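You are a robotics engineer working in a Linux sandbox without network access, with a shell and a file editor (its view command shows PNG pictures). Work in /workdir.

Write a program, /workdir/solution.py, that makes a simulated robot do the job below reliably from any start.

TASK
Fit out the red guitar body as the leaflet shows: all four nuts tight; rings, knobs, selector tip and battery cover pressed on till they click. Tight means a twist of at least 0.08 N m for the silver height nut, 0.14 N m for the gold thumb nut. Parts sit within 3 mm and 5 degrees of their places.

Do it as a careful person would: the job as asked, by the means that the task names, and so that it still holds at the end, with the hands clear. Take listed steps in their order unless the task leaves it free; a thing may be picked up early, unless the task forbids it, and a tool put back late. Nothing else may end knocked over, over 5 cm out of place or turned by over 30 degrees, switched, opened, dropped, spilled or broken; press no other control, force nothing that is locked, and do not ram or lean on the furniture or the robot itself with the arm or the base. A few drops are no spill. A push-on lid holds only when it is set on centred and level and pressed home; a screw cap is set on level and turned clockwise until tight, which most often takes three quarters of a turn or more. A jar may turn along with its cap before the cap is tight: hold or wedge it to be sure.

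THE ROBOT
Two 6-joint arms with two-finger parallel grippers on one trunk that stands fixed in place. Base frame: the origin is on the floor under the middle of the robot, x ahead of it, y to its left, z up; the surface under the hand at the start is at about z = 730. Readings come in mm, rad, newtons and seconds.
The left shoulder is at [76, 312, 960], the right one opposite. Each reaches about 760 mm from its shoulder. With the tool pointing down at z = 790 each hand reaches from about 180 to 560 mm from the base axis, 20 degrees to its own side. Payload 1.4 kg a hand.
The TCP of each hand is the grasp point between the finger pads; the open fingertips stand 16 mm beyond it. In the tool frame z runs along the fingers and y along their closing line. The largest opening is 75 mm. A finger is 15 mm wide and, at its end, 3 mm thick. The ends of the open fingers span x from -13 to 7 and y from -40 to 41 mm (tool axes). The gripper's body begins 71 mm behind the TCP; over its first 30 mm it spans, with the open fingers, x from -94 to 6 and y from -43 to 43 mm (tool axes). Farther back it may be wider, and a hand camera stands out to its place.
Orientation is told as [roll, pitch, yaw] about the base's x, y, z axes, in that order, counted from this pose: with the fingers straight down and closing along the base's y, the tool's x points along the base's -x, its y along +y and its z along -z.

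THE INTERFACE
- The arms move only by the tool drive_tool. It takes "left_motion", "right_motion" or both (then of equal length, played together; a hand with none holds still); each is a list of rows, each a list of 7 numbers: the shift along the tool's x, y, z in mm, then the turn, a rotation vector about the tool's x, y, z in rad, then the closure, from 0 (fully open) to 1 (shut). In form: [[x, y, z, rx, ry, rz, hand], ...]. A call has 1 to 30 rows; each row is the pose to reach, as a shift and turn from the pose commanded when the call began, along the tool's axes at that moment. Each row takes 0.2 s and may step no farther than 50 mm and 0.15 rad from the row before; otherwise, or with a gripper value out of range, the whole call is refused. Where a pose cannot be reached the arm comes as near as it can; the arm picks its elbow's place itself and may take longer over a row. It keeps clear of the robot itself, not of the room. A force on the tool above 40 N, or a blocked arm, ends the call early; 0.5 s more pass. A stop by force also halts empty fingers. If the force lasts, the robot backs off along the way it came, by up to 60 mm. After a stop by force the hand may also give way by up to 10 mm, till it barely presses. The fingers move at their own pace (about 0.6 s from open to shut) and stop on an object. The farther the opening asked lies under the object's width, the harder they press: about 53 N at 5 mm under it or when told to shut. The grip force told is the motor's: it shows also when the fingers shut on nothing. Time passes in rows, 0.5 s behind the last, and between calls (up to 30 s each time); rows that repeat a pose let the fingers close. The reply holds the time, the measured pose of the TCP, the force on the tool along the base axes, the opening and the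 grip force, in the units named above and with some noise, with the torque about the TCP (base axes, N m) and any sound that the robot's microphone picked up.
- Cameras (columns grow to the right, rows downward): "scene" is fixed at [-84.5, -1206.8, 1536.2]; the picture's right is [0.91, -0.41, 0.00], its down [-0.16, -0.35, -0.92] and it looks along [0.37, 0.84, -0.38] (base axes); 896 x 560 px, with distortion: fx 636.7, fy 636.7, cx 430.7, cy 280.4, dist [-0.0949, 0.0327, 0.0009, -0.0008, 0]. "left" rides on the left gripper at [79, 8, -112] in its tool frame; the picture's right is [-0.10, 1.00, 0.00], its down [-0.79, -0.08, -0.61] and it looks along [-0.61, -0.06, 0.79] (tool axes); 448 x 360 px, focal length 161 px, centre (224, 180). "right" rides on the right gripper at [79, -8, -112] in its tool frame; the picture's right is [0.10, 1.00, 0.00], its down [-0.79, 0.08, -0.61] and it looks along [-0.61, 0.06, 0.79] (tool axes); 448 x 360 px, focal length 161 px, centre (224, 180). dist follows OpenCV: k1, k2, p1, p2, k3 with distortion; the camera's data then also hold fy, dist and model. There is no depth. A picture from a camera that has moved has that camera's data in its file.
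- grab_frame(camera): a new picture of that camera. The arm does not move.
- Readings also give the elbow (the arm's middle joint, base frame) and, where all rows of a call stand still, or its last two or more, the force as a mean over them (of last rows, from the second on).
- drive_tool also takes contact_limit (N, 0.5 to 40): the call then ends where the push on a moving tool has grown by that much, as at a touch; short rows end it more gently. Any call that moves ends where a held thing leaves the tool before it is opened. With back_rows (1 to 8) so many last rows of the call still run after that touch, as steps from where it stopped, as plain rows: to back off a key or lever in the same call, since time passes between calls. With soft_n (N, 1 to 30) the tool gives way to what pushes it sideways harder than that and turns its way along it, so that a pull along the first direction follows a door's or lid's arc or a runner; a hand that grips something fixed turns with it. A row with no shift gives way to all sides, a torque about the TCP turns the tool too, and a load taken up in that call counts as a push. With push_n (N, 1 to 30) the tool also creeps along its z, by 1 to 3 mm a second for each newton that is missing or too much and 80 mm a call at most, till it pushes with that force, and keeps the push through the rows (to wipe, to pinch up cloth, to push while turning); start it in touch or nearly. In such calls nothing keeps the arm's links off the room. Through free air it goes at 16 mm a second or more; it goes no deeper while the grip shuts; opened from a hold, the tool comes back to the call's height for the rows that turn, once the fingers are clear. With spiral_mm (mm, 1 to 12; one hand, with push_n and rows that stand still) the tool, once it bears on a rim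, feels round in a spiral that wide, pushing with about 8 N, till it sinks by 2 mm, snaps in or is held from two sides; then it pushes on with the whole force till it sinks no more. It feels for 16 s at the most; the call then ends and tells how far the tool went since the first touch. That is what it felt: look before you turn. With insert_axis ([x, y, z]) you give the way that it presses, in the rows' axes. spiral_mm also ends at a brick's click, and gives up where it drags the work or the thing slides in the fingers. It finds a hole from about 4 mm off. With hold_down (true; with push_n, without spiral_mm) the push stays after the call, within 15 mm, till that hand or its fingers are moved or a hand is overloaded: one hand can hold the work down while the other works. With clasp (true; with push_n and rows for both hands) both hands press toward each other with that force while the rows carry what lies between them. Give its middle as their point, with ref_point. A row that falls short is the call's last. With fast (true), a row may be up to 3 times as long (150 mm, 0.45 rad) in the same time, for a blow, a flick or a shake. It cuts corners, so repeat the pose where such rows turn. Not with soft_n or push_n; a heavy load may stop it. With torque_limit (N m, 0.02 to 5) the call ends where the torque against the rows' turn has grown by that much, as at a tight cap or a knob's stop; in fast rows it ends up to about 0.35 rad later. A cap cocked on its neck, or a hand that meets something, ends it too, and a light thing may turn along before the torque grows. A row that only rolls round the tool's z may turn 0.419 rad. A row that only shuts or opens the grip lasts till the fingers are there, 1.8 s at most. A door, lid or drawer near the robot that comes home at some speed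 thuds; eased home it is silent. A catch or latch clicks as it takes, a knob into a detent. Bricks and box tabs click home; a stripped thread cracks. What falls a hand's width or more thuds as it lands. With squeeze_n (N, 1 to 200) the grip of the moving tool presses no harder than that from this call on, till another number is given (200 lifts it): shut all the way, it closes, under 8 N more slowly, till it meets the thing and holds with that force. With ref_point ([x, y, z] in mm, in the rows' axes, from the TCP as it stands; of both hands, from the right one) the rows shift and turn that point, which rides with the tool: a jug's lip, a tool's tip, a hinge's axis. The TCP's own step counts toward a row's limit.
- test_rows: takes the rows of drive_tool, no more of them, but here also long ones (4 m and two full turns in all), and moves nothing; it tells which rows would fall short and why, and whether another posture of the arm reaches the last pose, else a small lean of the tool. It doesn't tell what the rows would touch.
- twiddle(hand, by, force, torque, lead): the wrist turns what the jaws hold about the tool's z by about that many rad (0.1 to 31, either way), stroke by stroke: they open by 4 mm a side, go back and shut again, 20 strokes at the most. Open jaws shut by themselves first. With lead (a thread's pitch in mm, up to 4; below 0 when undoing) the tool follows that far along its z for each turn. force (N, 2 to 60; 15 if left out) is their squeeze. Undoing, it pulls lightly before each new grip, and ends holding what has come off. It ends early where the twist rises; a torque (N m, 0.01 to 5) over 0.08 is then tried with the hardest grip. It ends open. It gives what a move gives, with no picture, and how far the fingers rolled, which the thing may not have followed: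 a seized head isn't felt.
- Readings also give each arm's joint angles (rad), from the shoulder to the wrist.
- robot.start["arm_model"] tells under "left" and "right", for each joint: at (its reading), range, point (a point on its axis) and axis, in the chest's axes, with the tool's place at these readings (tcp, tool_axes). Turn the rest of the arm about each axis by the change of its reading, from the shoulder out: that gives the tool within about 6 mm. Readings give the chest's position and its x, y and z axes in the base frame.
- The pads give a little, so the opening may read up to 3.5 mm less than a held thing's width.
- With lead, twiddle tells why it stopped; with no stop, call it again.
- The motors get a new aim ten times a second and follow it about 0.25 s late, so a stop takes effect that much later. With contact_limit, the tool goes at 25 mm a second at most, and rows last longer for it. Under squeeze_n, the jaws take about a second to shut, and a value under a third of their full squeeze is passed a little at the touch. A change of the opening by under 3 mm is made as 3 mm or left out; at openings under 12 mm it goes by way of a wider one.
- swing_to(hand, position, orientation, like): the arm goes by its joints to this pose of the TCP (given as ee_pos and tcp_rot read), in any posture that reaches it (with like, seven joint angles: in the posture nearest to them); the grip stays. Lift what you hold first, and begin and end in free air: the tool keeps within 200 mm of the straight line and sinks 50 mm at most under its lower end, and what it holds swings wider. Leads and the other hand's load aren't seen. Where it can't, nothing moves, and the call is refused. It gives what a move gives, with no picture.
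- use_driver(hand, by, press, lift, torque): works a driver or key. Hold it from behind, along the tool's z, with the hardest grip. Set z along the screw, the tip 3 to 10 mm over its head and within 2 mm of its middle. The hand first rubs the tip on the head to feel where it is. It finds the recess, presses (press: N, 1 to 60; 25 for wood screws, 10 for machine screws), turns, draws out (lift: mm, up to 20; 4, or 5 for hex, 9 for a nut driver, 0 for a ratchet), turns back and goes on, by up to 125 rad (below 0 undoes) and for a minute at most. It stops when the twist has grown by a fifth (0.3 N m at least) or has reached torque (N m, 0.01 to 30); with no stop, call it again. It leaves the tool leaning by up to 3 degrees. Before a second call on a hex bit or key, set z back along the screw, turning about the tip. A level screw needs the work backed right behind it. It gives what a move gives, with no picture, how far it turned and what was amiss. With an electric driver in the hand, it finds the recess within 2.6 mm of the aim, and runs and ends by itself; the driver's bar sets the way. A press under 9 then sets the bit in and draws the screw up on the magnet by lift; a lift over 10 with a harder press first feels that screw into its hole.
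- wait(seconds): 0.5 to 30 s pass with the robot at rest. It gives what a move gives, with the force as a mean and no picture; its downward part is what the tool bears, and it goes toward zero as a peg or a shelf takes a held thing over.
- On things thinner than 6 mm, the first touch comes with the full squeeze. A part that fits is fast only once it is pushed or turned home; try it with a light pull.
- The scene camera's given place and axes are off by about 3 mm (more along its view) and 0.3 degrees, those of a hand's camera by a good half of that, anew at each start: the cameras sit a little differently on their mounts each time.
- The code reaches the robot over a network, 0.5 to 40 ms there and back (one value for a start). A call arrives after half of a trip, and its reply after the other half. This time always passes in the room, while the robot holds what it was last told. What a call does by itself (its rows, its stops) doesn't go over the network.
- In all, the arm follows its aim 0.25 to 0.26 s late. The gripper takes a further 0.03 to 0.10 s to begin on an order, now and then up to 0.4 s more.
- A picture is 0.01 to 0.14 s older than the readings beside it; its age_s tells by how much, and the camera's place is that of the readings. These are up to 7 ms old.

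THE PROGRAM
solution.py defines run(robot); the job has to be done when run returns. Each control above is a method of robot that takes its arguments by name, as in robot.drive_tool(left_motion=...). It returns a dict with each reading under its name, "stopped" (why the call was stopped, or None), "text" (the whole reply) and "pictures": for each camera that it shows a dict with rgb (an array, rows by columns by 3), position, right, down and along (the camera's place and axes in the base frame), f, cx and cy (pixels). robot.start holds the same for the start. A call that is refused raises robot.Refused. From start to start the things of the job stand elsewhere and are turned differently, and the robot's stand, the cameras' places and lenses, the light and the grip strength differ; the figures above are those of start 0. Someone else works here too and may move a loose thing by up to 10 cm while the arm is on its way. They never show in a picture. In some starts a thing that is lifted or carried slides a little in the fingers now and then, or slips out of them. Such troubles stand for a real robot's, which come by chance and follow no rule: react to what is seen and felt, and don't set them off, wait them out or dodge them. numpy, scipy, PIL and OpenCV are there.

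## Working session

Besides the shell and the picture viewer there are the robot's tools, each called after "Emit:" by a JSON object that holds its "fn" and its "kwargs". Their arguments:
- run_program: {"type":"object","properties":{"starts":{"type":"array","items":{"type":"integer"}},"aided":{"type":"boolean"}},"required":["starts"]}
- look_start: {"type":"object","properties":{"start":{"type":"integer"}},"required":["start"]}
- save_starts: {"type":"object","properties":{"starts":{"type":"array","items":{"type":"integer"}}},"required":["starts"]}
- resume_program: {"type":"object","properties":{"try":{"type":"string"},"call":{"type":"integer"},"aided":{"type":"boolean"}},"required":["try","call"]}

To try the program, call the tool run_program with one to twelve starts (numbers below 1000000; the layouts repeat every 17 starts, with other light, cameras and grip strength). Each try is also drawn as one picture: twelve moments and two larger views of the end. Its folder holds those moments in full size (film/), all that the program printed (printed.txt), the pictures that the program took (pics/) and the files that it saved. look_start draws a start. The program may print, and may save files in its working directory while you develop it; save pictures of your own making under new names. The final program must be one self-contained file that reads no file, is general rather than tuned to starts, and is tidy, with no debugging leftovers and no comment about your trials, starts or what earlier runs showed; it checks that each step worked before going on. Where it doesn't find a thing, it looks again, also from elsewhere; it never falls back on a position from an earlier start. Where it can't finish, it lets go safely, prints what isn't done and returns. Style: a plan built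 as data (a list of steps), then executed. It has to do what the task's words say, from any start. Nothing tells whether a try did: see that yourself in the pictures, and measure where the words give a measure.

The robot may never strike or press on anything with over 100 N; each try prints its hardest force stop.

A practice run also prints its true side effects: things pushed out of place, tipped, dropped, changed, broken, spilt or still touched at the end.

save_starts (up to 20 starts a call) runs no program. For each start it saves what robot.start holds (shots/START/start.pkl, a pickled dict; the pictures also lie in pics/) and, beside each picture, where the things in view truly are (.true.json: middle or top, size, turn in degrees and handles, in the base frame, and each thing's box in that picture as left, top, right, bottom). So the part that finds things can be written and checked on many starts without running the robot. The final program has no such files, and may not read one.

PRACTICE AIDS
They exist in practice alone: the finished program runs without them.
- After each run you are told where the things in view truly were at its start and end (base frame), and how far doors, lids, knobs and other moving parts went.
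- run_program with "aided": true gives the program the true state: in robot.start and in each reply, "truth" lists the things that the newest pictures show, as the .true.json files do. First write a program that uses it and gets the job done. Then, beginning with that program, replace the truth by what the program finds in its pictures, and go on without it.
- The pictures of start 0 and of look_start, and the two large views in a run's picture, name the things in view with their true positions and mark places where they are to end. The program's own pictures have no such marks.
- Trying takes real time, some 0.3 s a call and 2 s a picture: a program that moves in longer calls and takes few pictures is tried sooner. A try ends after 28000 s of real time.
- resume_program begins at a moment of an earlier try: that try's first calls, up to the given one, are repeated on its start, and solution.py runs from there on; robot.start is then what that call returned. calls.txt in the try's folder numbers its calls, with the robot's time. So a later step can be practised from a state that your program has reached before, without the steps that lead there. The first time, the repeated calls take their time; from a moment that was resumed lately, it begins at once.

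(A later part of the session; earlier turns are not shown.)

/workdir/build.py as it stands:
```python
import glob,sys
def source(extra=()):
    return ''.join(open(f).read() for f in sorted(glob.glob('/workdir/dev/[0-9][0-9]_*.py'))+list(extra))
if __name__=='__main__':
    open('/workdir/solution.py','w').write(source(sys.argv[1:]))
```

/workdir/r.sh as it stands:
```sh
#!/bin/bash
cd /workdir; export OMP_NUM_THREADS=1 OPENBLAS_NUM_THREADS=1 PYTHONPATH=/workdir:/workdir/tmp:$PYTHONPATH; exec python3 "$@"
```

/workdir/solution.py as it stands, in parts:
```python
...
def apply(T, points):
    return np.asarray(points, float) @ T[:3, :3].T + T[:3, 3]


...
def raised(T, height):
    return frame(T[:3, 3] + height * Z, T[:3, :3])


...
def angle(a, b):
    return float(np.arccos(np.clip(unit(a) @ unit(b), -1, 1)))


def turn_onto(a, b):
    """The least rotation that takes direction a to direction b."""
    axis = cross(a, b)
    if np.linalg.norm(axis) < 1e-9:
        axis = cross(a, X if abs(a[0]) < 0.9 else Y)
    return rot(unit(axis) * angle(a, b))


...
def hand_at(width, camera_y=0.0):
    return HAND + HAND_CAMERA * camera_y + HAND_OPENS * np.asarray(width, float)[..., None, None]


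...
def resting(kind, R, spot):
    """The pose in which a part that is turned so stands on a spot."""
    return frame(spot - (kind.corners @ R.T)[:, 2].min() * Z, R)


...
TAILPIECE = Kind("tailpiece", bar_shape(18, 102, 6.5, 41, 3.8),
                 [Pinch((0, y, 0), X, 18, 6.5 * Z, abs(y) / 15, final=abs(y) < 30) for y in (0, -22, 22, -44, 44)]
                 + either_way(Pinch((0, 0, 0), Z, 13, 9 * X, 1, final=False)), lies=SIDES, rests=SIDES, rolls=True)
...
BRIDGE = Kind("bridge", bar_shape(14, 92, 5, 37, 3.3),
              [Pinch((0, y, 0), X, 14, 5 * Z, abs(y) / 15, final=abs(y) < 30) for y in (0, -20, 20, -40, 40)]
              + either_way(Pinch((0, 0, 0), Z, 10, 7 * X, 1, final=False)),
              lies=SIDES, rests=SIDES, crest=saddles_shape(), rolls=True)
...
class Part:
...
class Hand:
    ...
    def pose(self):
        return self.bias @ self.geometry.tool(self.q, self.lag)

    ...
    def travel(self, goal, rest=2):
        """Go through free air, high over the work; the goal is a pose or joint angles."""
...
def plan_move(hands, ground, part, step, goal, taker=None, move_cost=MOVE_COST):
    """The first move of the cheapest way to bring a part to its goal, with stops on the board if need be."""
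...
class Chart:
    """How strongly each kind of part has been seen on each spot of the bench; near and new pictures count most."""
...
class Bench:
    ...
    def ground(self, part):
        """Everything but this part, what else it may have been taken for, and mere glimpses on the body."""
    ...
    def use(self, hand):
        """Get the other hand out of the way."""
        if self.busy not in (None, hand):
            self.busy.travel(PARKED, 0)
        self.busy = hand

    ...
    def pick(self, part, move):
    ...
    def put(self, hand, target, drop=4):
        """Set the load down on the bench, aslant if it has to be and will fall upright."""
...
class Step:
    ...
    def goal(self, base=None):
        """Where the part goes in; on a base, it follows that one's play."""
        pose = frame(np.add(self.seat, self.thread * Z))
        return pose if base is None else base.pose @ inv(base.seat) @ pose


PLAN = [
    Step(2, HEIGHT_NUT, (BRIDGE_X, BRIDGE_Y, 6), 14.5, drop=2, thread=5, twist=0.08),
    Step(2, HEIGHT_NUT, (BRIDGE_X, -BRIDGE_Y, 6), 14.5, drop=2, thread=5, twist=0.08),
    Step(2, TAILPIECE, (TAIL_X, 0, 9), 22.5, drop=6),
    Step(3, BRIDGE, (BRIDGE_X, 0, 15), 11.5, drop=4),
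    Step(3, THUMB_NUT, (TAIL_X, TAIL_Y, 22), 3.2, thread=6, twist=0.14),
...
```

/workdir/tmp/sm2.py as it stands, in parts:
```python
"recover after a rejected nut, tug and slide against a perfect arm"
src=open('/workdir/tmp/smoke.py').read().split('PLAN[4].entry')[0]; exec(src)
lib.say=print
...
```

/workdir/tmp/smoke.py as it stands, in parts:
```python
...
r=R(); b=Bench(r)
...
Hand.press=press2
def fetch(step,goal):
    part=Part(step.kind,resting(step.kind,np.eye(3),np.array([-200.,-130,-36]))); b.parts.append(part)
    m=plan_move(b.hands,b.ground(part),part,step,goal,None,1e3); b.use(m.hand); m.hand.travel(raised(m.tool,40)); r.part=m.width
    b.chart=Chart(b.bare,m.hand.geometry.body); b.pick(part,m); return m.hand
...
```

Emit:
{"fn": "run_program", "kwargs": {"starts": [238,240,241,243,244,246,247,249,250,252], "aided": true}}

```text
start 238: the program ran to its end; ended at 304 s after 161 calls; force stops 0; side effects: none; picture: runs/038_start238/film.png
truly, at the start (base frame, mm): black guitar pickup middle [332.0, 353.0, 755.0], turned -177.0 degrees; silver guitar pickup middle [409.0, 438.0, 743.0], turned 92.0 degrees; silver guitar bridge middle [599.0, 220.0, 747.0], turned -90.0 degrees; gold tailpiece middle [346.0, -18.0, 748.0], turned -7.0 degrees; silver control plate middle [375.0, -382.0, 758.0], turned 134.0 degrees; pickup selector middle [353.0, -203.0, 763.0], turned -30.0 degrees; blue preamp battery middle [486.0, -418.0, 750.0], turned -76.0 degrees; cream pickup ring middle [628.0, 413.0, 746.0], turned 149.0 degrees; cream pickup ring middle [658.0, 287.0, 747.0], turned 76.0 degrees; silver height nut middle [518.0, 433.0, 734.0], turned 175.0 degrees; gold thumb nut middle [522.0, 346.0, 748.0], turned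 -32.0 degrees; silver height nut middle [387.0, 263.0, 746.0], turned -177.0 degrees; gold thumb nut middle [351.0, 221.0, 748.0], turned 82.0 degrees; black control knob middle [541.0, -206.0, 750.0], turned 105.0 degrees; black control knob middle [637.0, -293.0, 750.0], turned -141.0 degrees; orange selector tip middle [439.0, -293.0, 748.0], turned 162.0 degrees
truly, at the end (base frame, mm): black guitar pickup middle [332.0, 353.0, 755.0], turned -177.0 degrees; silver guitar pickup middle [409.0, 438.0, 743.0], turned 92.0 degrees; silver guitar bridge middle [586.0, -235.0, 747.0], turned -115.0 degrees; gold tailpiece middle [346.0, -18.0, 748.0], turned -7.0 degrees; silver control plate middle [375.0, -382.0, 758.0], turned 134.0 degrees; pickup selector middle [353.0, -203.0, 763.0], turned -30.0 degrees; blue preamp battery middle [488.0, -419.0, 750.0], turned -76.0 degrees; cream pickup ring middle [628.0, 413.0, 746.0], turned 149.0 degrees; cream pickup ring middle [658.0, 287.0, 747.0], turned 76.0 degrees; black control knob middle [538.0, -201.0, 750.0], turned 105.0 degrees; black control knob middle [637.0, -293.0, 750.0], turned -141.0 degrees; orange selector tip middle [439.0, -293.0, 748.0], turned 162.0 degrees; black battery cover middle [628.0, -414.0, 751.0], turned 72.0 degrees
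RESULT bridge [1]
MADE [0]
RESULT bridge [1]
MADE [0]
RESULT bridge [0]
Stopped: the arm was stopped on its way.
Not done: height nut

start 240: the program ran to its end; ended at 509 s after 263 calls; force stops 0; side effects: guitar tailpiece is still touched; picture: runs/038_start240/film.png
truly, at the start (base frame, mm): black guitar pickup middle [544.0, 452.0, 755.0], turned 59.0 degrees; silver guitar pickup middle [455.0, 427.0, 755.0], turned -26.0 degrees; silver guitar bridge middle [677.0, 251.0, 747.0], turned -69.0 degrees; gold tailpiece middle [536.0, 272.0, 748.0], turned -90.0 degrees; silver control plate middle [713.0, -279.0, 755.0], turned -177.0 degrees; pickup selector middle [516.0, -334.0, 763.0], turned 160.0 degrees; blue preamp battery middle [371.0, -173.0, 746.0], turned -112.0 degrees; cream pickup ring middle [644.0, 447.0, 746.0], turned -153.0 degrees; cream pickup ring middle [604.0, 339.0, 746.0], turned -103.0 degrees; silver height nut middle [359.0, 433.0, 734.0], turned 29.0 degrees; gold thumb nut middle [368.0, 176.0, 740.0], turned 86.0 degrees; silver height nut middle [453.0, 307.0, 746.0], turned -113.0 degrees; gold thumb nut middle [366.0, 339.0, 740.0], turned -86.0 degrees; black control knob middle [402.0, 113.0, 750.0], turned 131.0 degrees; black control knob middle [547.0, -238.0, 750.0], turned -28.0 degrees; orange selector tip middle [430.0, -206.0, 748.0], turned 58.0 degrees
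truly, at the end (base frame, mm): black guitar pickup middle [544.0, 452.0, 755.0], turned 59.0 degrees; silver guitar pickup middle [455.0, 427.0, 755.0], turned -26.0 degrees; silver guitar bridge middle [677.0, 251.0, 747.0], turned -69.0 degrees; gold tailpiece middle [231.0, 471.0, 972.0], turned -47.0 degrees; silver control plate middle [713.0, -279.0, 755.0], turned -177.0 degrees; pickup selector middle [516.0, -334.0, 763.0], turned 160.0 degrees; blue preamp battery middle [370.0, -173.0, 746.0], turned -112.0 degrees; cream pickup ring middle [644.0, 447.0, 746.0], turned -153.0 degrees; cream pickup ring middle [604.0, 339.0, 746.0], turned -103.0 degrees; black control knob middle [402.0, 113.0, 750.0], turned 131.0 degrees; black control knob middle [547.0, -238.0, 750.0], turned -28.0 degrees; orange selector tip middle [430.0, -206.0, 748.0], turned 58.0 degrees; black battery cover middle [413.0, -337.0, 751.0], turned -63.0 degrees
RESULT tailpiece [1]
MADE [0]
RESULT tailpiece [1]
MADE [0]
RESULT tailpiece [1]
MADE [0]
RESULT tailpiece [1]
The guitar is fitted out.

start 241: the program ran to its end; ended at 510 s after 265 calls; force stops 0; side effects: none; picture: runs/038_start241/film.png
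truly, at the start (base frame, mm): black guitar pickup middle [508.0, 421.0, 754.0], turned 25.0 degrees; silver guitar pickup middle [495.0, 287.0, 755.0], turned 169.0 degrees; silver guitar bridge middle [599.0, 220.0, 747.0], turned -90.0 degrees; gold tailpiece middle [332.0, 183.0, 748.0], turned -161.0 degrees; silver control plate middle [680.0, -289.0, 754.0], turned -25.0 degrees; pickup selector middle [554.0, -284.0, 763.0], turned 1.0 degrees; blue preamp battery middle [617.0, -225.0, 750.0], turned -49.0 degrees; cream pickup ring middle [668.0, 384.0, 745.0], turned -115.0 degrees; cream pickup ring middle [599.0, 295.0, 746.0], turned -90.0 degrees; silver height nut middle [383.0, 403.0, 746.0], turned -70.0 degrees; gold thumb nut middle [314.0, 267.0, 740.0], turned -84.0 degrees; silver height nut middle [368.0, 296.0, 746.0], turned 31.0 degrees; gold thumb nut middle [435.0, 240.0, 748.0], turned 96.0 degrees; black control knob middle [499.0, -212.0, 750.0], turned -70.0 degrees; black control knob middle [339.0, -291.0, 750.0], turned -179.0 degrees; black battery cover middle [523.0, -402.0, 751.0], turned 141.0 degrees
truly, at the end (base frame, mm): black guitar pickup middle [508.0, 421.0, 754.0], turned 25.0 degrees; silver guitar pickup middle [495.0, 287.0, 755.0], turned 169.0 degrees; gold tailpiece middle [369.0, -4.0, 748.0], turned -160.0 degrees; silver control plate middle [680.0, -289.0, 754.0], turned -25.0 degrees; pickup selector middle [554.0, -284.0, 763.0], turned 1.0 degrees; blue preamp battery middle [617.0, -225.0, 750.0], turned -49.0 degrees; cream pickup ring middle [668.0, 384.0, 745.0], turned -115.0 degrees; black control knob middle [499.0, -212.0, 750.0], turned -70.0 degrees; black control knob middle [339.0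, -291.0, 750.0], turned -179.0 degrees; orange selector tip middle [604.0, -388.0, 748.0], turned -28.0 degrees; black battery cover middle [523.0, -402.0, 751.0], turned 141.0 degrees; red travel guitar body middle [517.0, -8.0, 773.0], turned -90.0 degrees; travel guitar work board middle [496.0, -10.0, 746.0], turned -90.0 degrees; travel guitar leaflet middle [814.0, 3.0, 863.0], turned -90.0 degrees; purple jack plug middle [732.0, 272.0, 736.0], turned 180.0 degrees
RESULT tailpiece [0]
MADE [0]
RESULT tailpiece [1]
MADE [0]
RESULT tailpiece [1]
MADE [0]
RESULT tailpiece [1]
The guitar is fitted out.

start 243: the program ran to its end; ended at 322 s after 170 calls; force stops 0; side effects: guitar tip is still touched; picture: runs/038_start243/film.png
truly, at the start (base frame, mm): black guitar pickup middle [455.0, 432.0, 751.0], turned 158.0 degrees; silver guitar pickup middle [562.0, 293.0, 755.0], turned -88.0 degrees; silver guitar bridge middle [599.0, 220.0, 747.0], turned -90.0 degrees; gold tailpiece middle [420.0, 211.0, 748.0], turned 71.0 degrees; silver control plate middle [639.0, -251.0, 758.0], turned 17.0 degrees; pickup selector middle [627.0, -418.0, 763.0], turned -157.0 degrees; blue preamp battery middle [373.0, -375.0, 750.0], turned 53.0 degrees; cream pickup ring middle [605.0, 425.0, 743.0], turned -82.0 degrees; cream pickup ring middle [678.0, 293.0, 747.0], turned -61.0 degrees; silver height nut middle [395.0, 269.0, 746.0], turned -89.0 degrees; gold thumb nut middle [311.0, 209.0, 736.0], turned -11.0 degrees; silver height nut middle [347.0, 280.0, 746.0], turned -33.0 degrees; gold thumb nut middle [313.0, 353.0, 740.0], turned -74.0 degrees; black control knob middle [428.0, -230.0, 750.0], turned -136.0 degrees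; black control knob middle [437.0, -330.0, 750.0], turned -24.0 degrees; orange selector tip middle [482.0, -375.0, 748.0], turned 75.0 degrees
truly, at the end (base frame, mm): black guitar pickup middle [455.0, 432.0, 751.0], turned 158.0 degrees; silver guitar pickup middle [562.0, 293.0, 755.0], turned -88.0 degrees; silver guitar bridge middle [599.0, 220.0, 747.0], turned -90.0 degrees; gold tailpiece middle [420.0, 211.0, 748.0], turned 71.0 degrees; silver control plate middle [639.0, -251.0, 758.0], turned 17.0 degrees; pickup selector middle [627.0, -418.0, 763.0], turned -157.0 degrees; blue preamp battery middle [373.0, -375.0, 750.0], turned 53.0 degrees; cream pickup ring middle [678.0, 293.0, 747.0], turned -61.0 degrees; black control knob middle [428.0, -230.0, 750.0], turned -136.0 degrees; black control knob middle [437.0, -330.0, 750.0], turned -24.0 degrees; orange selector tip middle [236.0, -457.0, 976.0], turned -112.0 degrees; black battery cover middle [543.0, -240.0, 751.0], turned 2.0 degrees
RESULT selector tip [1]
The guitar is fitted out.

start 244: the program ran to its end; ended at 377 s after 197 calls; force stops 0; side effects: guitar tailpiece is still touched; picture: runs/038_start244/film.png
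truly, at the start (base frame, mm): black guitar pickup middle [483.0, 253.0, 755.0], turned 89.0 degrees; silver guitar pickup middle [364.0, 387.0, 749.0], turned -80.0 degrees; silver guitar bridge middle [471.0, 330.0, 747.0], turned 55.0 degrees; gold tailpiece middle [319.0, -93.0, 745.0], turned 162.0 degrees; silver control plate middle [675.0, -368.0, 754.0], turned -167.0 degrees; pickup selector middle [467.0, -364.0, 763.0], turned 36.0 degrees; blue preamp battery middle [544.0, -354.0, 750.0], turned 104.0 degrees; cream pickup ring middle [671.0, 342.0, 743.0], turned 69.0 degrees; cream pickup ring middle [642.0, 240.0, 746.0], turned -115.0 degrees; silver height nut middle [409.0, 147.0, 746.0], turned -85.0 degrees; gold thumb nut middle [352.0, 110.0, 748.0], turned -155.0 degrees; silver height nut middle [345.0, 318.0, 746.0], turned -169.0 degrees; gold thumb nut middle [344.0, 274.0, 748.0], turned -50.0 degrees; black control knob middle [413.0, -271.0, 750.0], turned 20.0 degrees; orange selector tip middle [467.0, -435.0, 748.0], turned 89.0 degrees; black battery cover middle [604.0, -460.0, 751.0], turned -163.0 degrees
truly, at the end (base frame, mm): black guitar pickup middle [483.0, 253.0, 755.0], turned 89.0 degrees; silver guitar pickup middle [364.0, 387.0, 749.0], turned -80.0 degrees; silver guitar bridge middle [471.0, 330.0, 747.0], turned 55.0 degrees; gold tailpiece middle [234.0, -461.0, 971.0], turned 48.0 degrees; silver control plate middle [675.0, -368.0, 754.0], turned -167.0 degrees; pickup selector middle [467.0, -364.0, 763.0], turned 36.0 degrees; blue preamp battery middle [544.0, -354.0, 750.0], turned 104.0 degrees; cream pickup ring middle [671.0, 342.0, 743.0], turned 69.0 degrees; cream pickup ring middle [642.0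, 240.0, 746.0], turned -115.0 degrees; silver height nut middle [345.0, 318.0, 746.0], turned -169.0 degrees; gold thumb nut middle [339.0, 264.0, 748.0], turned -50.0 degrees; black control knob middle [413.0, -271.0, 750.0], turned 20.0 degrees; black control knob middle [622.0, -263.0, 750.0], turned 67.0 degrees; orange selector tip middle [467.0, -435.0, 748.0], turned 89.0 degrees; black battery cover middle [604.0, -460.0, 751.0], turned -163.0 degrees
RESULT tailpiece [0]
MADE [0]
RESULT tailpiece [1]
MADE [0]
RESULT tailpiece [0]
MADE [0]
RESULT tailpiece [1]
The guitar is fitted out.

start 246: the program ran to its end; ended at 356 s after 183 calls; force stops 0; side effects: guitar tip is still touched; picture: runs/038_start246/film.png
truly, at the start (base frame, mm): black guitar pickup middle [520.0, 480.0, 751.0], turned 122.0 degrees; silver guitar pickup middle [536.0, 345.0, 755.0], turned -90.0 degrees; silver guitar bridge middle [649.0, 270.0, 747.0], turned -90.0 degrees; gold tailpiece middle [441.0, 244.0, 748.0], turned -86.0 degrees; silver control plate middle [687.0, -295.0, 758.0], turned -122.0 degrees; pickup selector middle [399.0, -171.0, 763.0], turned -154.0 degrees; blue preamp battery middle [394.0, -302.0, 750.0], turned -24.0 degrees; cream pickup ring middle [682.0, 462.0, 746.0], turned -57.0 degrees; cream pickup ring middle [436.0, 399.0, 746.0], turned -8.0 degrees; silver height nut middle [441.0, 285.0, 746.0], turned -158.0 degrees; gold thumb nut middle [369.0, 331.0, 736.0], turned 30.0 degrees; silver height nut middle [374.0, 443.0, 740.0], turned 30.0 degrees; gold thumb nut middle [362.0, 214.0, 736.0], turned 178.0 degrees; black control knob middle [469.0, -355.0, 750.0], turned 3.0 degrees; black control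 knob middle [730.0, -198.0, 738.0], turned -89.0 degrees; orange selector tip middle [568.0, -284.0, 748.0], turned 152.0 degrees
truly, at the end (base frame, mm): black guitar pickup middle [520.0, 480.0, 751.0], turned 122.0 degrees; silver guitar bridge middle [649.0, 270.0, 747.0], turned -90.0 degrees; gold tailpiece middle [441.0, 244.0, 748.0], turned -86.0 degrees; silver control plate middle [687.0, -295.0, 758.0], turned -122.0 degrees; pickup selector middle [399.0, -171.0, 763.0], turned -154.0 degrees; blue preamp battery middle [394.0, -302.0, 750.0], turned -24.0 degrees; cream pickup ring middle [436.0, 399.0, 746.0], turned -8.0 degrees; silver height nut middle [441.0, 285.0, 746.0], turned -158.0 degrees; gold thumb nut middle [369.0, 331.0, 736.0], turned 30.0 degrees; gold thumb nut middle [362.0, 214.0, 736.0], turned 178.0 degrees; black control knob middle [469.0, -355.0, 750.0], turned 3.0 degrees; black control knob middle [730.0, -198.0, 738.0], turned -89.0 degrees; orange selector tip middle [237.0, -450.0, 976.0], turned -51.0 degrees; black battery cover middle [608.0, -194.0, 751.0], turned -159.0 degrees
RESULT selector tip [0]
The guitar is fitted out.

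start 247: the program ran to its end; ended at 511 s after 255 calls; force stops 0; side effects: guitar tailpiece is still touched; picture: runs/038_start247/film.png
truly, at the start (base frame, mm): black guitar pickup middle [436.0, 425.0, 755.0], turned -90.0 degrees; silver guitar pickup middle [439.0, 356.0, 755.0], turned -123.0 degrees; silver guitar bridge middle [505.0, 451.0, 747.0], turned -16.0 degrees; gold tailpiece middle [295.0, 455.0, 748.0], turned 21.0 degrees; silver control plate middle [615.0, -261.0, 754.0], turned 120.0 degrees; pickup selector middle [579.0, -341.0, 763.0], turned 171.0 degrees; blue preamp battery middle [455.0, -304.0, 750.0], turned 83.0 degrees; cream pickup ring middle [604.0, 371.0, 747.0], turned -128.0 degrees; silver height nut middle [282.0, 169.0, 746.0], turned -36.0 degrees; gold thumb nut middle [263.0, 77.0, 740.0], turned -82.0 degrees; silver height nut middle [435.0, 273.0, 746.0], turned -15.0 degrees; gold thumb nut middle [623.0, 240.0, 736.0], turned 94.0 degrees; black control knob middle [337.0, -161.0, 750.0], turned 9.0 degrees; black control knob middle [492.0, -206.0, 750.0], turned 88.0 degrees; orange selector tip middle [455.0, -225.0, 748.0], turned 124.0 degrees; black battery cover middle [405.0, -381.0, 748.0], turned 8.0 degrees
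truly, at the end (base frame, mm): black guitar pickup middle [436.0, 425.0, 755.0], turned -90.0 degrees; silver guitar pickup middle [439.0, 356.0, 755.0], turned -123.0 degrees; silver guitar bridge middle [505.0, 451.0, 747.0], turned -16.0 degrees; gold tailpiece middle [235.0, 467.0, 976.0], turned 133.0 degrees; silver control plate middle [615.0, -261.0, 754.0], turned 120.0 degrees; pickup selector middle [579.0, -341.0, 763.0], turned 171.0 degrees; blue preamp battery middle [455.0, -304.0, 750.0], turned 83.0 degrees; cream pickup ring middle [629.0, 475.0, 742.0], turned -103.0 degrees; cream pickup ring middle [604.0, 371.0, 747.0], turned -128.0 degrees; silver height nut middle [282.0, 169.0, 746.0], turned -36.0 degrees; gold thumb nut middle [263.0, 77.0, 740.0], turned -82.0 degrees; silver height nut middle [435.0, 273.0, 746.0], turned -15.0 degrees; gold thumb nut middle [623.0, 240.0, 736.0], turned 94.0 degrees; black control knob middle [338.0, -158.0, 750.0], turned 8.0 degrees; black control knob middle [492.0, -206.0, 750.0], turned 88.0 degrees; orange selector tip middle [455.0, -225.0, 748.0], turned 124.0 degrees
RESULT tailpiece [0]
MADE [0]
RESULT tailpiece [0]
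MADE [0]
RESULT tailpiece [0]
MADE [0]
RESULT tailpiece [0]
The guitar is fitted out.

start 249: the program ran to its end; ended at 339 s after 178 calls; force stops 0; side effects: guitar tailpiece is still touched; picture: runs/038_start249/film.png
truly, at the start (base frame, mm): black guitar pickup middle [458.0, 269.0, 755.0], turned 174.0 degrees; silver guitar pickup middle [370.0, 135.0, 752.0], turned 17.0 degrees; silver guitar bridge middle [676.0, 155.0, 747.0], turned 69.0 degrees; gold tailpiece middle [530.0, 240.0, 748.0], turned 167.0 degrees; silver control plate middle [638.0, -480.0, 758.0], turned -21.0 degrees; pickup selector middle [400.0, -130.0, 763.0], turned 88.0 degrees; blue preamp battery middle [375.0, -276.0, 748.0], turned -150.0 degrees; cream pickup ring middle [440.0, 377.0, 743.0], turned 54.0 degrees; cream pickup ring middle [674.0, 231.0, 746.0], turned -80.0 degrees; silver height nut middle [537.0, 153.0, 746.0], turned -133.0 degrees; gold thumb nut middle [363.0, -41.0, 736.0], turned -118.0 degrees; silver height nut middle [394.0, 287.0, 746.0], turned -134.0 degrees; gold thumb nut middle [361.0, 58.0, 736.0], turned 95.0 degrees; black control knob middle [404.0, -62.0, 750.0], turned -98.0 degrees; black control knob middle [406.0, -358.0, 750.0], turned 82.0 degrees; orange selector tip middle [560.0, -319.0, 748.0], turned 75.0 degrees
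truly, at the end (base frame, mm): black guitar pickup middle [458.0, 269.0, 755.0], turned 174.0 degrees; silver guitar pickup middle [370.0, 135.0, 752.0], turned 17.0 degrees; silver guitar bridge middle [676.0, 155.0, 747.0], turned 69.0 degrees; gold tailpiece middle [231.0, -462.0, 969.0], turned -131.0 degrees; silver control plate middle [638.0, -480.0, 758.0], turned -21.0 degrees; pickup selector middle [399.0, -131.0, 763.0], turned 90.0 degrees; blue preamp battery middle [375.0, -276.0, 748.0], turned -150.0 degrees; cream pickup ring middle [440.0, 377.0, 743.0], turned 54.0 degrees; cream pickup ring middle [674.0, 231.0, 746.0], turned -80.0 degrees; silver height nut middle [537.0, 153.0, 746.0], turned -133.0 degrees; gold thumb nut middle [363.0, -41.0, 736.0], turned -118.0 degrees; gold thumb nut middle [361.0, 58.0, 736.0], turned 95.0 degrees; black control knob middle [404.0, -62.0, 750.0], turned -98.0 degrees; black control knob middle [406.0, -358.0, 750.0], turned 82.0 degrees; orange selector tip middle [560.0, -319.0, 748.0], turned 75.0 degrees; black battery cover middle [476.0, -476.0, 751.0], turned -82.0 degrees
RESULT tailpiece [0]
MADE [0]
RESULT tailpiece [1]
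MADE [0]
RESULT tailpiece [1]
MADE [0]
RESULT tailpiece [1]
The guitar is fitted out.

start 250: the program ran to its end; ended at 325 s after 172 calls; force stops 0; side effects: guitar bridge is still touched; picture: runs/038_start250/film.png
truly, at the start (base frame, mm): black guitar pickup middle [288.0, 274.0, 755.0], turned -114.0 degrees; silver guitar pickup middle [455.0, 396.0, 755.0], turned -5.0 degrees; silver guitar bridge middle [565.0, 223.0, 747.0], turned -102.0 degrees; gold tailpiece middle [436.0, 222.0, 748.0], turned -90.0 degrees; silver control plate middle [437.0, -341.0, 758.0], turned 99.0 degrees; pickup selector middle [263.0, 16.0, 751.0], turned -22.0 degrees; blue preamp battery middle [288.0, -114.0, 750.0], turned 21.0 degrees; cream pickup ring middle [592.0, 433.0, 741.0], turned 89.0 degrees; cream pickup ring middle [573.0, 286.0, 746.0], turned 93.0 degrees; silver height nut middle [401.0, 388.0, 746.0], turned -109.0 degrees; gold thumb nut middle [330.0, 367.0, 748.0], turned -114.0 degrees; silver height nut middle [296.0, 433.0, 734.0], turned -65.0 degrees; gold thumb nut middle [475.0, 316.0, 748.0], turned -63.0 degrees; black control knob middle [297.0, -396.0, 750.0], turned -10.0 degrees; black control knob middle [576.0, -395.0, 750.0], turned 77.0 degrees; orange selector tip middle [382.0, -231.0, 748.0], turned -114.0 degrees
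truly, at the end (base frame, mm): black guitar pickup middle [291.0, 277.0, 755.0], turned -110.0 degrees; silver guitar pickup middle [455.0, 396.0, 755.0], turned -5.0 degrees; silver guitar bridge middle [236.0, -469.0, 969.0], turned 45.0 degrees; gold tailpiece middle [436.0, 222.0, 748.0], turned -90.0 degrees; silver control plate middle [437.0, -341.0, 758.0], turned 99.0 degrees; pickup selector middle [263.0, 16.0, 751.0], turned -22.0 degrees; blue preamp battery middle [294.0, -121.0, 750.0], turned 17.0 degrees; cream pickup ring middle [592.0, 433.0, 741.0], turned 89.0 degrees; cream pickup ring middle [573.0, 286.0, 746.0], turned 93.0 degrees; silver height nut middle [401.0, 388.0, 746.0], turned -109.0 degrees; gold thumb nut middle [330.0, 367.0, 748.0], turned -114.0 degrees; silver height nut middle [296.0, 433.0, 734.0], turned -65.0 degrees; gold thumb nut middle [475.0, 316.0, 748.0], turned -63.0 degrees; black control knob middle [297.0, -396.0, 750.0], turned -10.0 degrees; black control knob middle [576.0, -395.0, 750.0], turned 77.0 degrees; orange selector tip middle [373.0, -226.0, 748.0], turned 136.0 degrees
RESULT bridge [0]
MADE [0]
RESULT bridge [0]
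MADE [0]
RESULT bridge [0]
MADE [0]
RESULT bridge [1]
The guitar is fitted out.

start 252: the program ran to its end; ended at 314 s after 163 calls; force stops 0; side effects: none; picture: runs/038_start252/film.png
truly, at the start (base frame, mm): black guitar pickup middle [396.0, 324.0, 755.0], turned 105.0 degrees; silver guitar pickup middle [490.0, 232.0, 755.0], turned -47.0 degrees; silver guitar bridge middle [287.0, 203.0, 747.0], turned -173.0 degrees; gold tailpiece middle [445.0, 148.0, 748.0], turned 85.0 degrees; silver control plate middle [374.0, -318.0, 758.0], turned -28.0 degrees; pickup selector middle [285.0, -347.0, 763.0], turned 62.0 degrees; blue preamp battery middle [620.0, -443.0, 744.0], turned -89.0 degrees; cream pickup ring middle [496.0, 319.0, 746.0], turned 89.0 degrees; cream pickup ring middle [608.0, 315.0, 746.0], turned 127.0 degrees; silver height nut middle [290.0, 331.0, 746.0], turned 71.0 degrees; gold thumb nut middle [573.0, 161.0, 748.0], turned 176.0 degrees; silver height nut middle [629.0, 208.0, 738.0], turned 29.0 degrees; gold thumb nut middle [270.0, 290.0, 740.0], turned -93.0 degrees; black control knob middle [606.0, -327.0, 750.0], turned 9.0 degrees; black control knob middle [476.0, -273.0, 750.0], turned -167.0 degrees; orange selector tip middle [425.0, -444.0, 748.0], turned -117.0 degrees
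truly, at the end (base frame, mm): black guitar pickup middle [396.0, 324.0, 755.0], turned 105.0 degrees; silver guitar pickup middle [490.0, 232.0, 755.0], turned -47.0 degrees; silver guitar bridge middle [363.0, -238.0, 747.0], turned 134.0 degrees; gold tailpiece middle [445.0, 148.0, 748.0], turned 85.0 degrees; silver control plate middle [434.0, -377.0, 758.0], turned -24.0 degrees; pickup selector middle [285.0, -347.0, 763.0], turned 62.0 degrees; blue preamp battery middle [620.0, -443.0, 744.0], turned -89.0 degrees; cream pickup ring middle [496.0, 319.0, 746.0], turned 89.0 degrees; cream pickup ring middle [608.0, 315.0, 746.0], turned 127.0 degrees; gold thumb nut middle [573.0, 161.0, 748.0], turned 176.0 degrees; silver height nut middle [629.0, 208.0, 738.0], turned 29.0 degrees; black control knob middle [606.0, -327.0, 750.0], turned 9.0 degrees; black control knob middle [476.0, -273.0, 750.0], turned -167.0 degrees; orange selector tip middle [423.0, -443.0, 748.0], turned 160.0 degrees; black battery cover middle [311.0, -451.0, 751.0], turned -9.0 degrees
RESULT bridge [0]
MADE [0]
RESULT bridge [0]
MADE [0]
RESULT bridge [1]
Stopped: the hand was stopped.
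Not done: height nut
```

```bash
cd /workdir; for s in 243 246; do echo == $s; cut -c1-120 runs/038_start$s/say.txt | grep -v "^    load\|wider" | tail -28; done; grep -h "laying\|MADE" runs/038_start*/say.txt | cut -c1-60 | paste - - | head -30; tail -4 runs/038_start238/say.txt runs/038_start252/say.txt | cut -c1-200
```

```text
== 243
body [533.7  -6.4] known 17 []
selector tip t 134 call 89 real 91
  seen [0.74] [0.66] [368.1 -34.2 -30. ] T90 err [-0.2 -0.1  0. ] trueT 89
    plan 13.0 take 1.2 onward 1.3 stops 63
  seen [0.73, 0.46] [0.66, 0.77] [368.3 -34.3 -30. ] T90 err [-0.1 -0.2  0. ] trueT 89
  right tilt 30 final False opening 30 miss [-0.3  1.7 -0.2]
  width 10.9 of 12.0
  put at [ 114. -150.  -36.] tilt 45 slant -15 lift 1.0 miss [-0.   0.1  0.9]
  MADE [180] real 150
  seen [0.21] [0.82] [ 110.8 -153.9  -26.5] T180 err [-0.5  0.2  0.5] trueT 180
    plan 23.8 take 1.0 onward 1.3 stops 63
  seen [0.32, 0.42] [0.8, 0.84] [ 111.4 -153.7  -26.5] T180 err [0.  0.4 0.5] trueT 180
  right tilt 37 final False opening 30 miss [0.3 0.2 0.1]
  width 10.9 of 12.0
  put at [ 306. -126.  -36.] tilt 53 slant -0 lift 1.1 miss [-0.2  0.7 -0. ]
  seen [0.87] [0.83] [ 304.3 -126.2  -30. ] T90 err [-0.1 -0.1  0. ] trueT 89
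    plan 16.6 take 1.1 onward 1.3 stops 63
  seen [0.87, 0.72] [0.84, 0.77] [ 304.2 -126.1  -30. ] T90 err [-0.2 -0.   0. ] trueT 89
  right tilt 23 final False opening 30 miss [ 0.2 -0.7  0.4]
  width 11.2 of 12.0
  put at [ 222. -138.  -36.] tilt 53 slant 14 lift 0.6 miss [ 1.2 -0.7 -0.2]
  seen [0.57] [0.79] [ 225.8 -142.7  -26.5] T0 err [-0.5  0.4  0.5] trueT 0
    plan 2.3 take 1.0 onward 1.3 stops 0
  seen [0.52, 0.71] [0.81, 0.95] [ 226.5 -143.   -26.5] T0 err [0.2 0.1 0.5] trueT 0
  right tilt 0 final True opening 30 miss [-0.   0.6 -0.1]
  width 10.9 of 12.0
  RESULT holds final, true tilt [1]
end t 322 call 170 real 279 cpu 52
== 246
    plan 16.5 take 1.6 onward 1.8 stops 63
  seen [0.8, -0.19] [0.7, 0.68] [349.5  46.9 -30. ] T90 err [0.2 0.  0. ] trueT 89
    plan 12.3 take 2.0 onward 1.8 stops 63
  seen [0.82, -0.27, 0.14] [0.75, 0.54, 0.67] [350.5  47.  -30. ] T90 err [1.1 0.1 0. ] trueT 89
    plan 12.3 take 2.0 onward 1.8 stops 63
  right tilt 38 final False opening 30 miss [0.2 0.7 0.7]
  width 10.8 of 12.0
  put at [ 354. -108.  -36.] tilt 43 slant -10 lift 0.0 miss [0.8 0.4 0.7]
  MADE [180] real 227
  seen [0.13] [0.74] [ 355.9 -109.1  -26.5] T180 err [-0.5 -0.   0.5] trueT 180
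    plan 24.6 take 1.0 onward 1.9 stops 63
  seen [0.07, 0.3] [0.74, 0.86] [ 356.3 -108.9  -26.5] T180 err [-0.   0.2  0.5] trueT 180
  right tilt 38 final False opening 30 miss [ 0.6  0.4 -0.2]
  width 11.1 of 12.0
  put at [ 264. -144.  -36.] tilt 53 slant -0 lift 1.4 miss [-0.6  0.  -0.5]
  seen [0.68] [0.75] [ 264.4 -146.8  -30. ] T90 err [ 1.1 -0.7  0. ] trueT 89
    plan 17.3 take 1.1 onward 1.9 stops 63
  seen [0.8, 0.83] [0.75, 0.82] [ 263.9 -146.   -30. ] T90 err [0.5 0.1 0. ] trueT 89
  right tilt 23 final False opening 30 miss [ 0.  -1.  -0.8]
  width 11.1 of 12.0
  put at [ 264. -144.  -36.] tilt 59 slant 8 lift 0.0 miss [-0.7 -1.1 -1.4]
  seen [0.51] [0.73] [ 265.9 -149.   -26.5] T0 err [-0.5  0.1  0.5] trueT 0
    plan 2.9 take 1.1 onward 1.9 stops 0
  seen [0.48, 0.58] [0.73, 0.77] [ 266.4 -149.2  -26.5] T0 err [ 0.1 -0.1  0.5] trueT 0
  right tilt 0 final True opening 30 miss [-0.1  1.5 -0.7]
  width 11.2 of 12.0
  RESULT holds final, true tilt [0]
end t 356 call 183 real 325 cpu 70
  laying: cost 12.0 lift 10.1	  MADE [0] real 173
  laying: cost 16.2 lift 13.9	  MADE [0] real 228
  laying: cost 15.9 lift 13.6	  laying: cost 7.0 lift 5.8
  MADE [0] real 148	  laying: cost 6.9 lift 5.5
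  MADE [0] real 243	  laying: cost 6.1 lift 4.7
  MADE [0] real 316	  laying: cost 7.6 lift 5.2
  MADE [0] real 151	  laying: cost 7.4 lift 5.1
  MADE [0] real 244	  laying: cost 7.3 lift 5.0
  MADE [0] real 317	  MADE [180] real 150
  laying: cost 8.1 lift 6.7	  MADE [0] real 203
  laying: cost 14.9 lift 11.8	  MADE [0] real 242
  laying: cost 8.0 lift 6.7	  MADE [0] real 273
  MADE [180] real 227	  laying: cost 7.6 lift 5.6
  MADE [0] real 148	  laying: cost 7.4 lift 5.3
  MADE [0] real 239	  laying: cost 7.7 lift 5.6
  MADE [0] real 309	  laying: cost 9.1 lift 7.7
  MADE [0] real 155	  laying: cost 19.4 lift 15.4
  MADE [0] real 202	  laying: cost 19.7 lift 14.2
  MADE [0] real 239	  laying: cost 12.5 lift 11.1
  MADE [0] real 150	  laying: cost 15.3 lift 13.2
  MADE [0] real 189	  laying: cost 13.0 lift 10.7
  MADE [0] real 229	  laying: cost 10.1 lift 7.7
  MADE [0] real 149	  laying: cost 10.0 lift 8.6
  MADE [0] real 222	  laying: cost 11.2 lift 8.2tail: option used in invalid context -- 4
```

```bash
cd /workdir && cat > tmp/smoke2.py <<'E'
src=open('/workdir/tmp/smoke.py').read().split('def fetch(')[0]; exec(src)
lib.say=print
b.watch=lambda *a:None
for kind in (BRIDGE,TAILPIECE):
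    step=next(s for s in PLAN if s.kind is kind)
    part=Part(kind,resting(kind,turn_onto(X,Z),np.array([-229.,-145,-36]))); b.parts[:]=[part]
    m=plan_move(b.hands,b.ground(part),part,step,step.goal()); b.use(m.hand); m.hand.travel(raised(m.tool,40)); r.part=m.width
    b.chart=Chart(b.bare,m.hand.geometry.body); b.pick(part,m); h=m.hand; hold=h.hold; lg=b.let_go
    def spy(h): T=h.pose@hold; print('at release: slant',np.degrees(angle(T[:3,2],Z)).round(),'lowest',apply(T,kind.corners)[:,2].min().round(1),'fingers',apply(h.pose,hand_at(h.width))[:,2].min().round(1)); lg(h)
    b.let_go=spy; b.put(h,m.target); b.let_go=lg; print(part.pose[:3,2:].round(1).T)
E
(./r.sh tmp/smoke2.py > tmp/o0 2>&1 & ./r.sh tmp/smoke.py > tmp/o1 2>&1; wait); cat tmp/o0 | cut -c1-160 | tail -20; tail -16 tmp/o1 | tr '\n' ';' | cut -c1-500; echo; rm -rf dev_038; cp -r dev dev_038; python3 final.py solution.py; python3 -c "exec(open('solution.py').read()); print('ok')"; grep -n "say(\|note(\|truth\|open(" solution.py | grep -v '^[0-9]*:[^ ]\{100\}' | head; wc -l solution.py; md5sum solution.py
```

```text
    plan 18.8 take 2.2 onward 3.5 stops 150
  left tilt 0 final False opening 28 miss [0.38 1.77 1.49]
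  width 8.7 of 10.0
  put at [-342.  -96.  -36.] tilt 53 slant -37 lift 0.0 miss [0.16 0.67 0.69]
at release: slant 37.0 lowest -36.9 fingers -33.2
[[  -0.    0.    1.]
 [-342.  -96.  -31.]]
    plan 16.8 take 2.0 onward 2.7 stops 126
  left tilt 0 final False opening 31 miss [0.33 1.56 1.31]
  width 11.7 of 13.0
  put at [-240. -102.  -36.] tilt 53 slant -37 lift 0.0 miss [0.19 0.37 0.48]
at release: slant 37.0 lowest -37.0 fingers -32.9
[[   0.     0.     1. ]
 [-240.  -102.   -29.5]]
bridge 135 16;reject;thumb nut 1430 174;reject;thumb nut 1267 140;silver pickup 99 13;black pickup 96 13;ring 108 15;ring 108 15;battery 98 13;selector 106 13;control plate 112 14;battery cover 115 15;selector tip 118 15;knob 106 15;knob 99 15;

2613 lines; long 0 max 120 bytes 233755
ok
3439 solution.py
3fef64b86a549489ff0ba809dfff9ca3  solution.py
```

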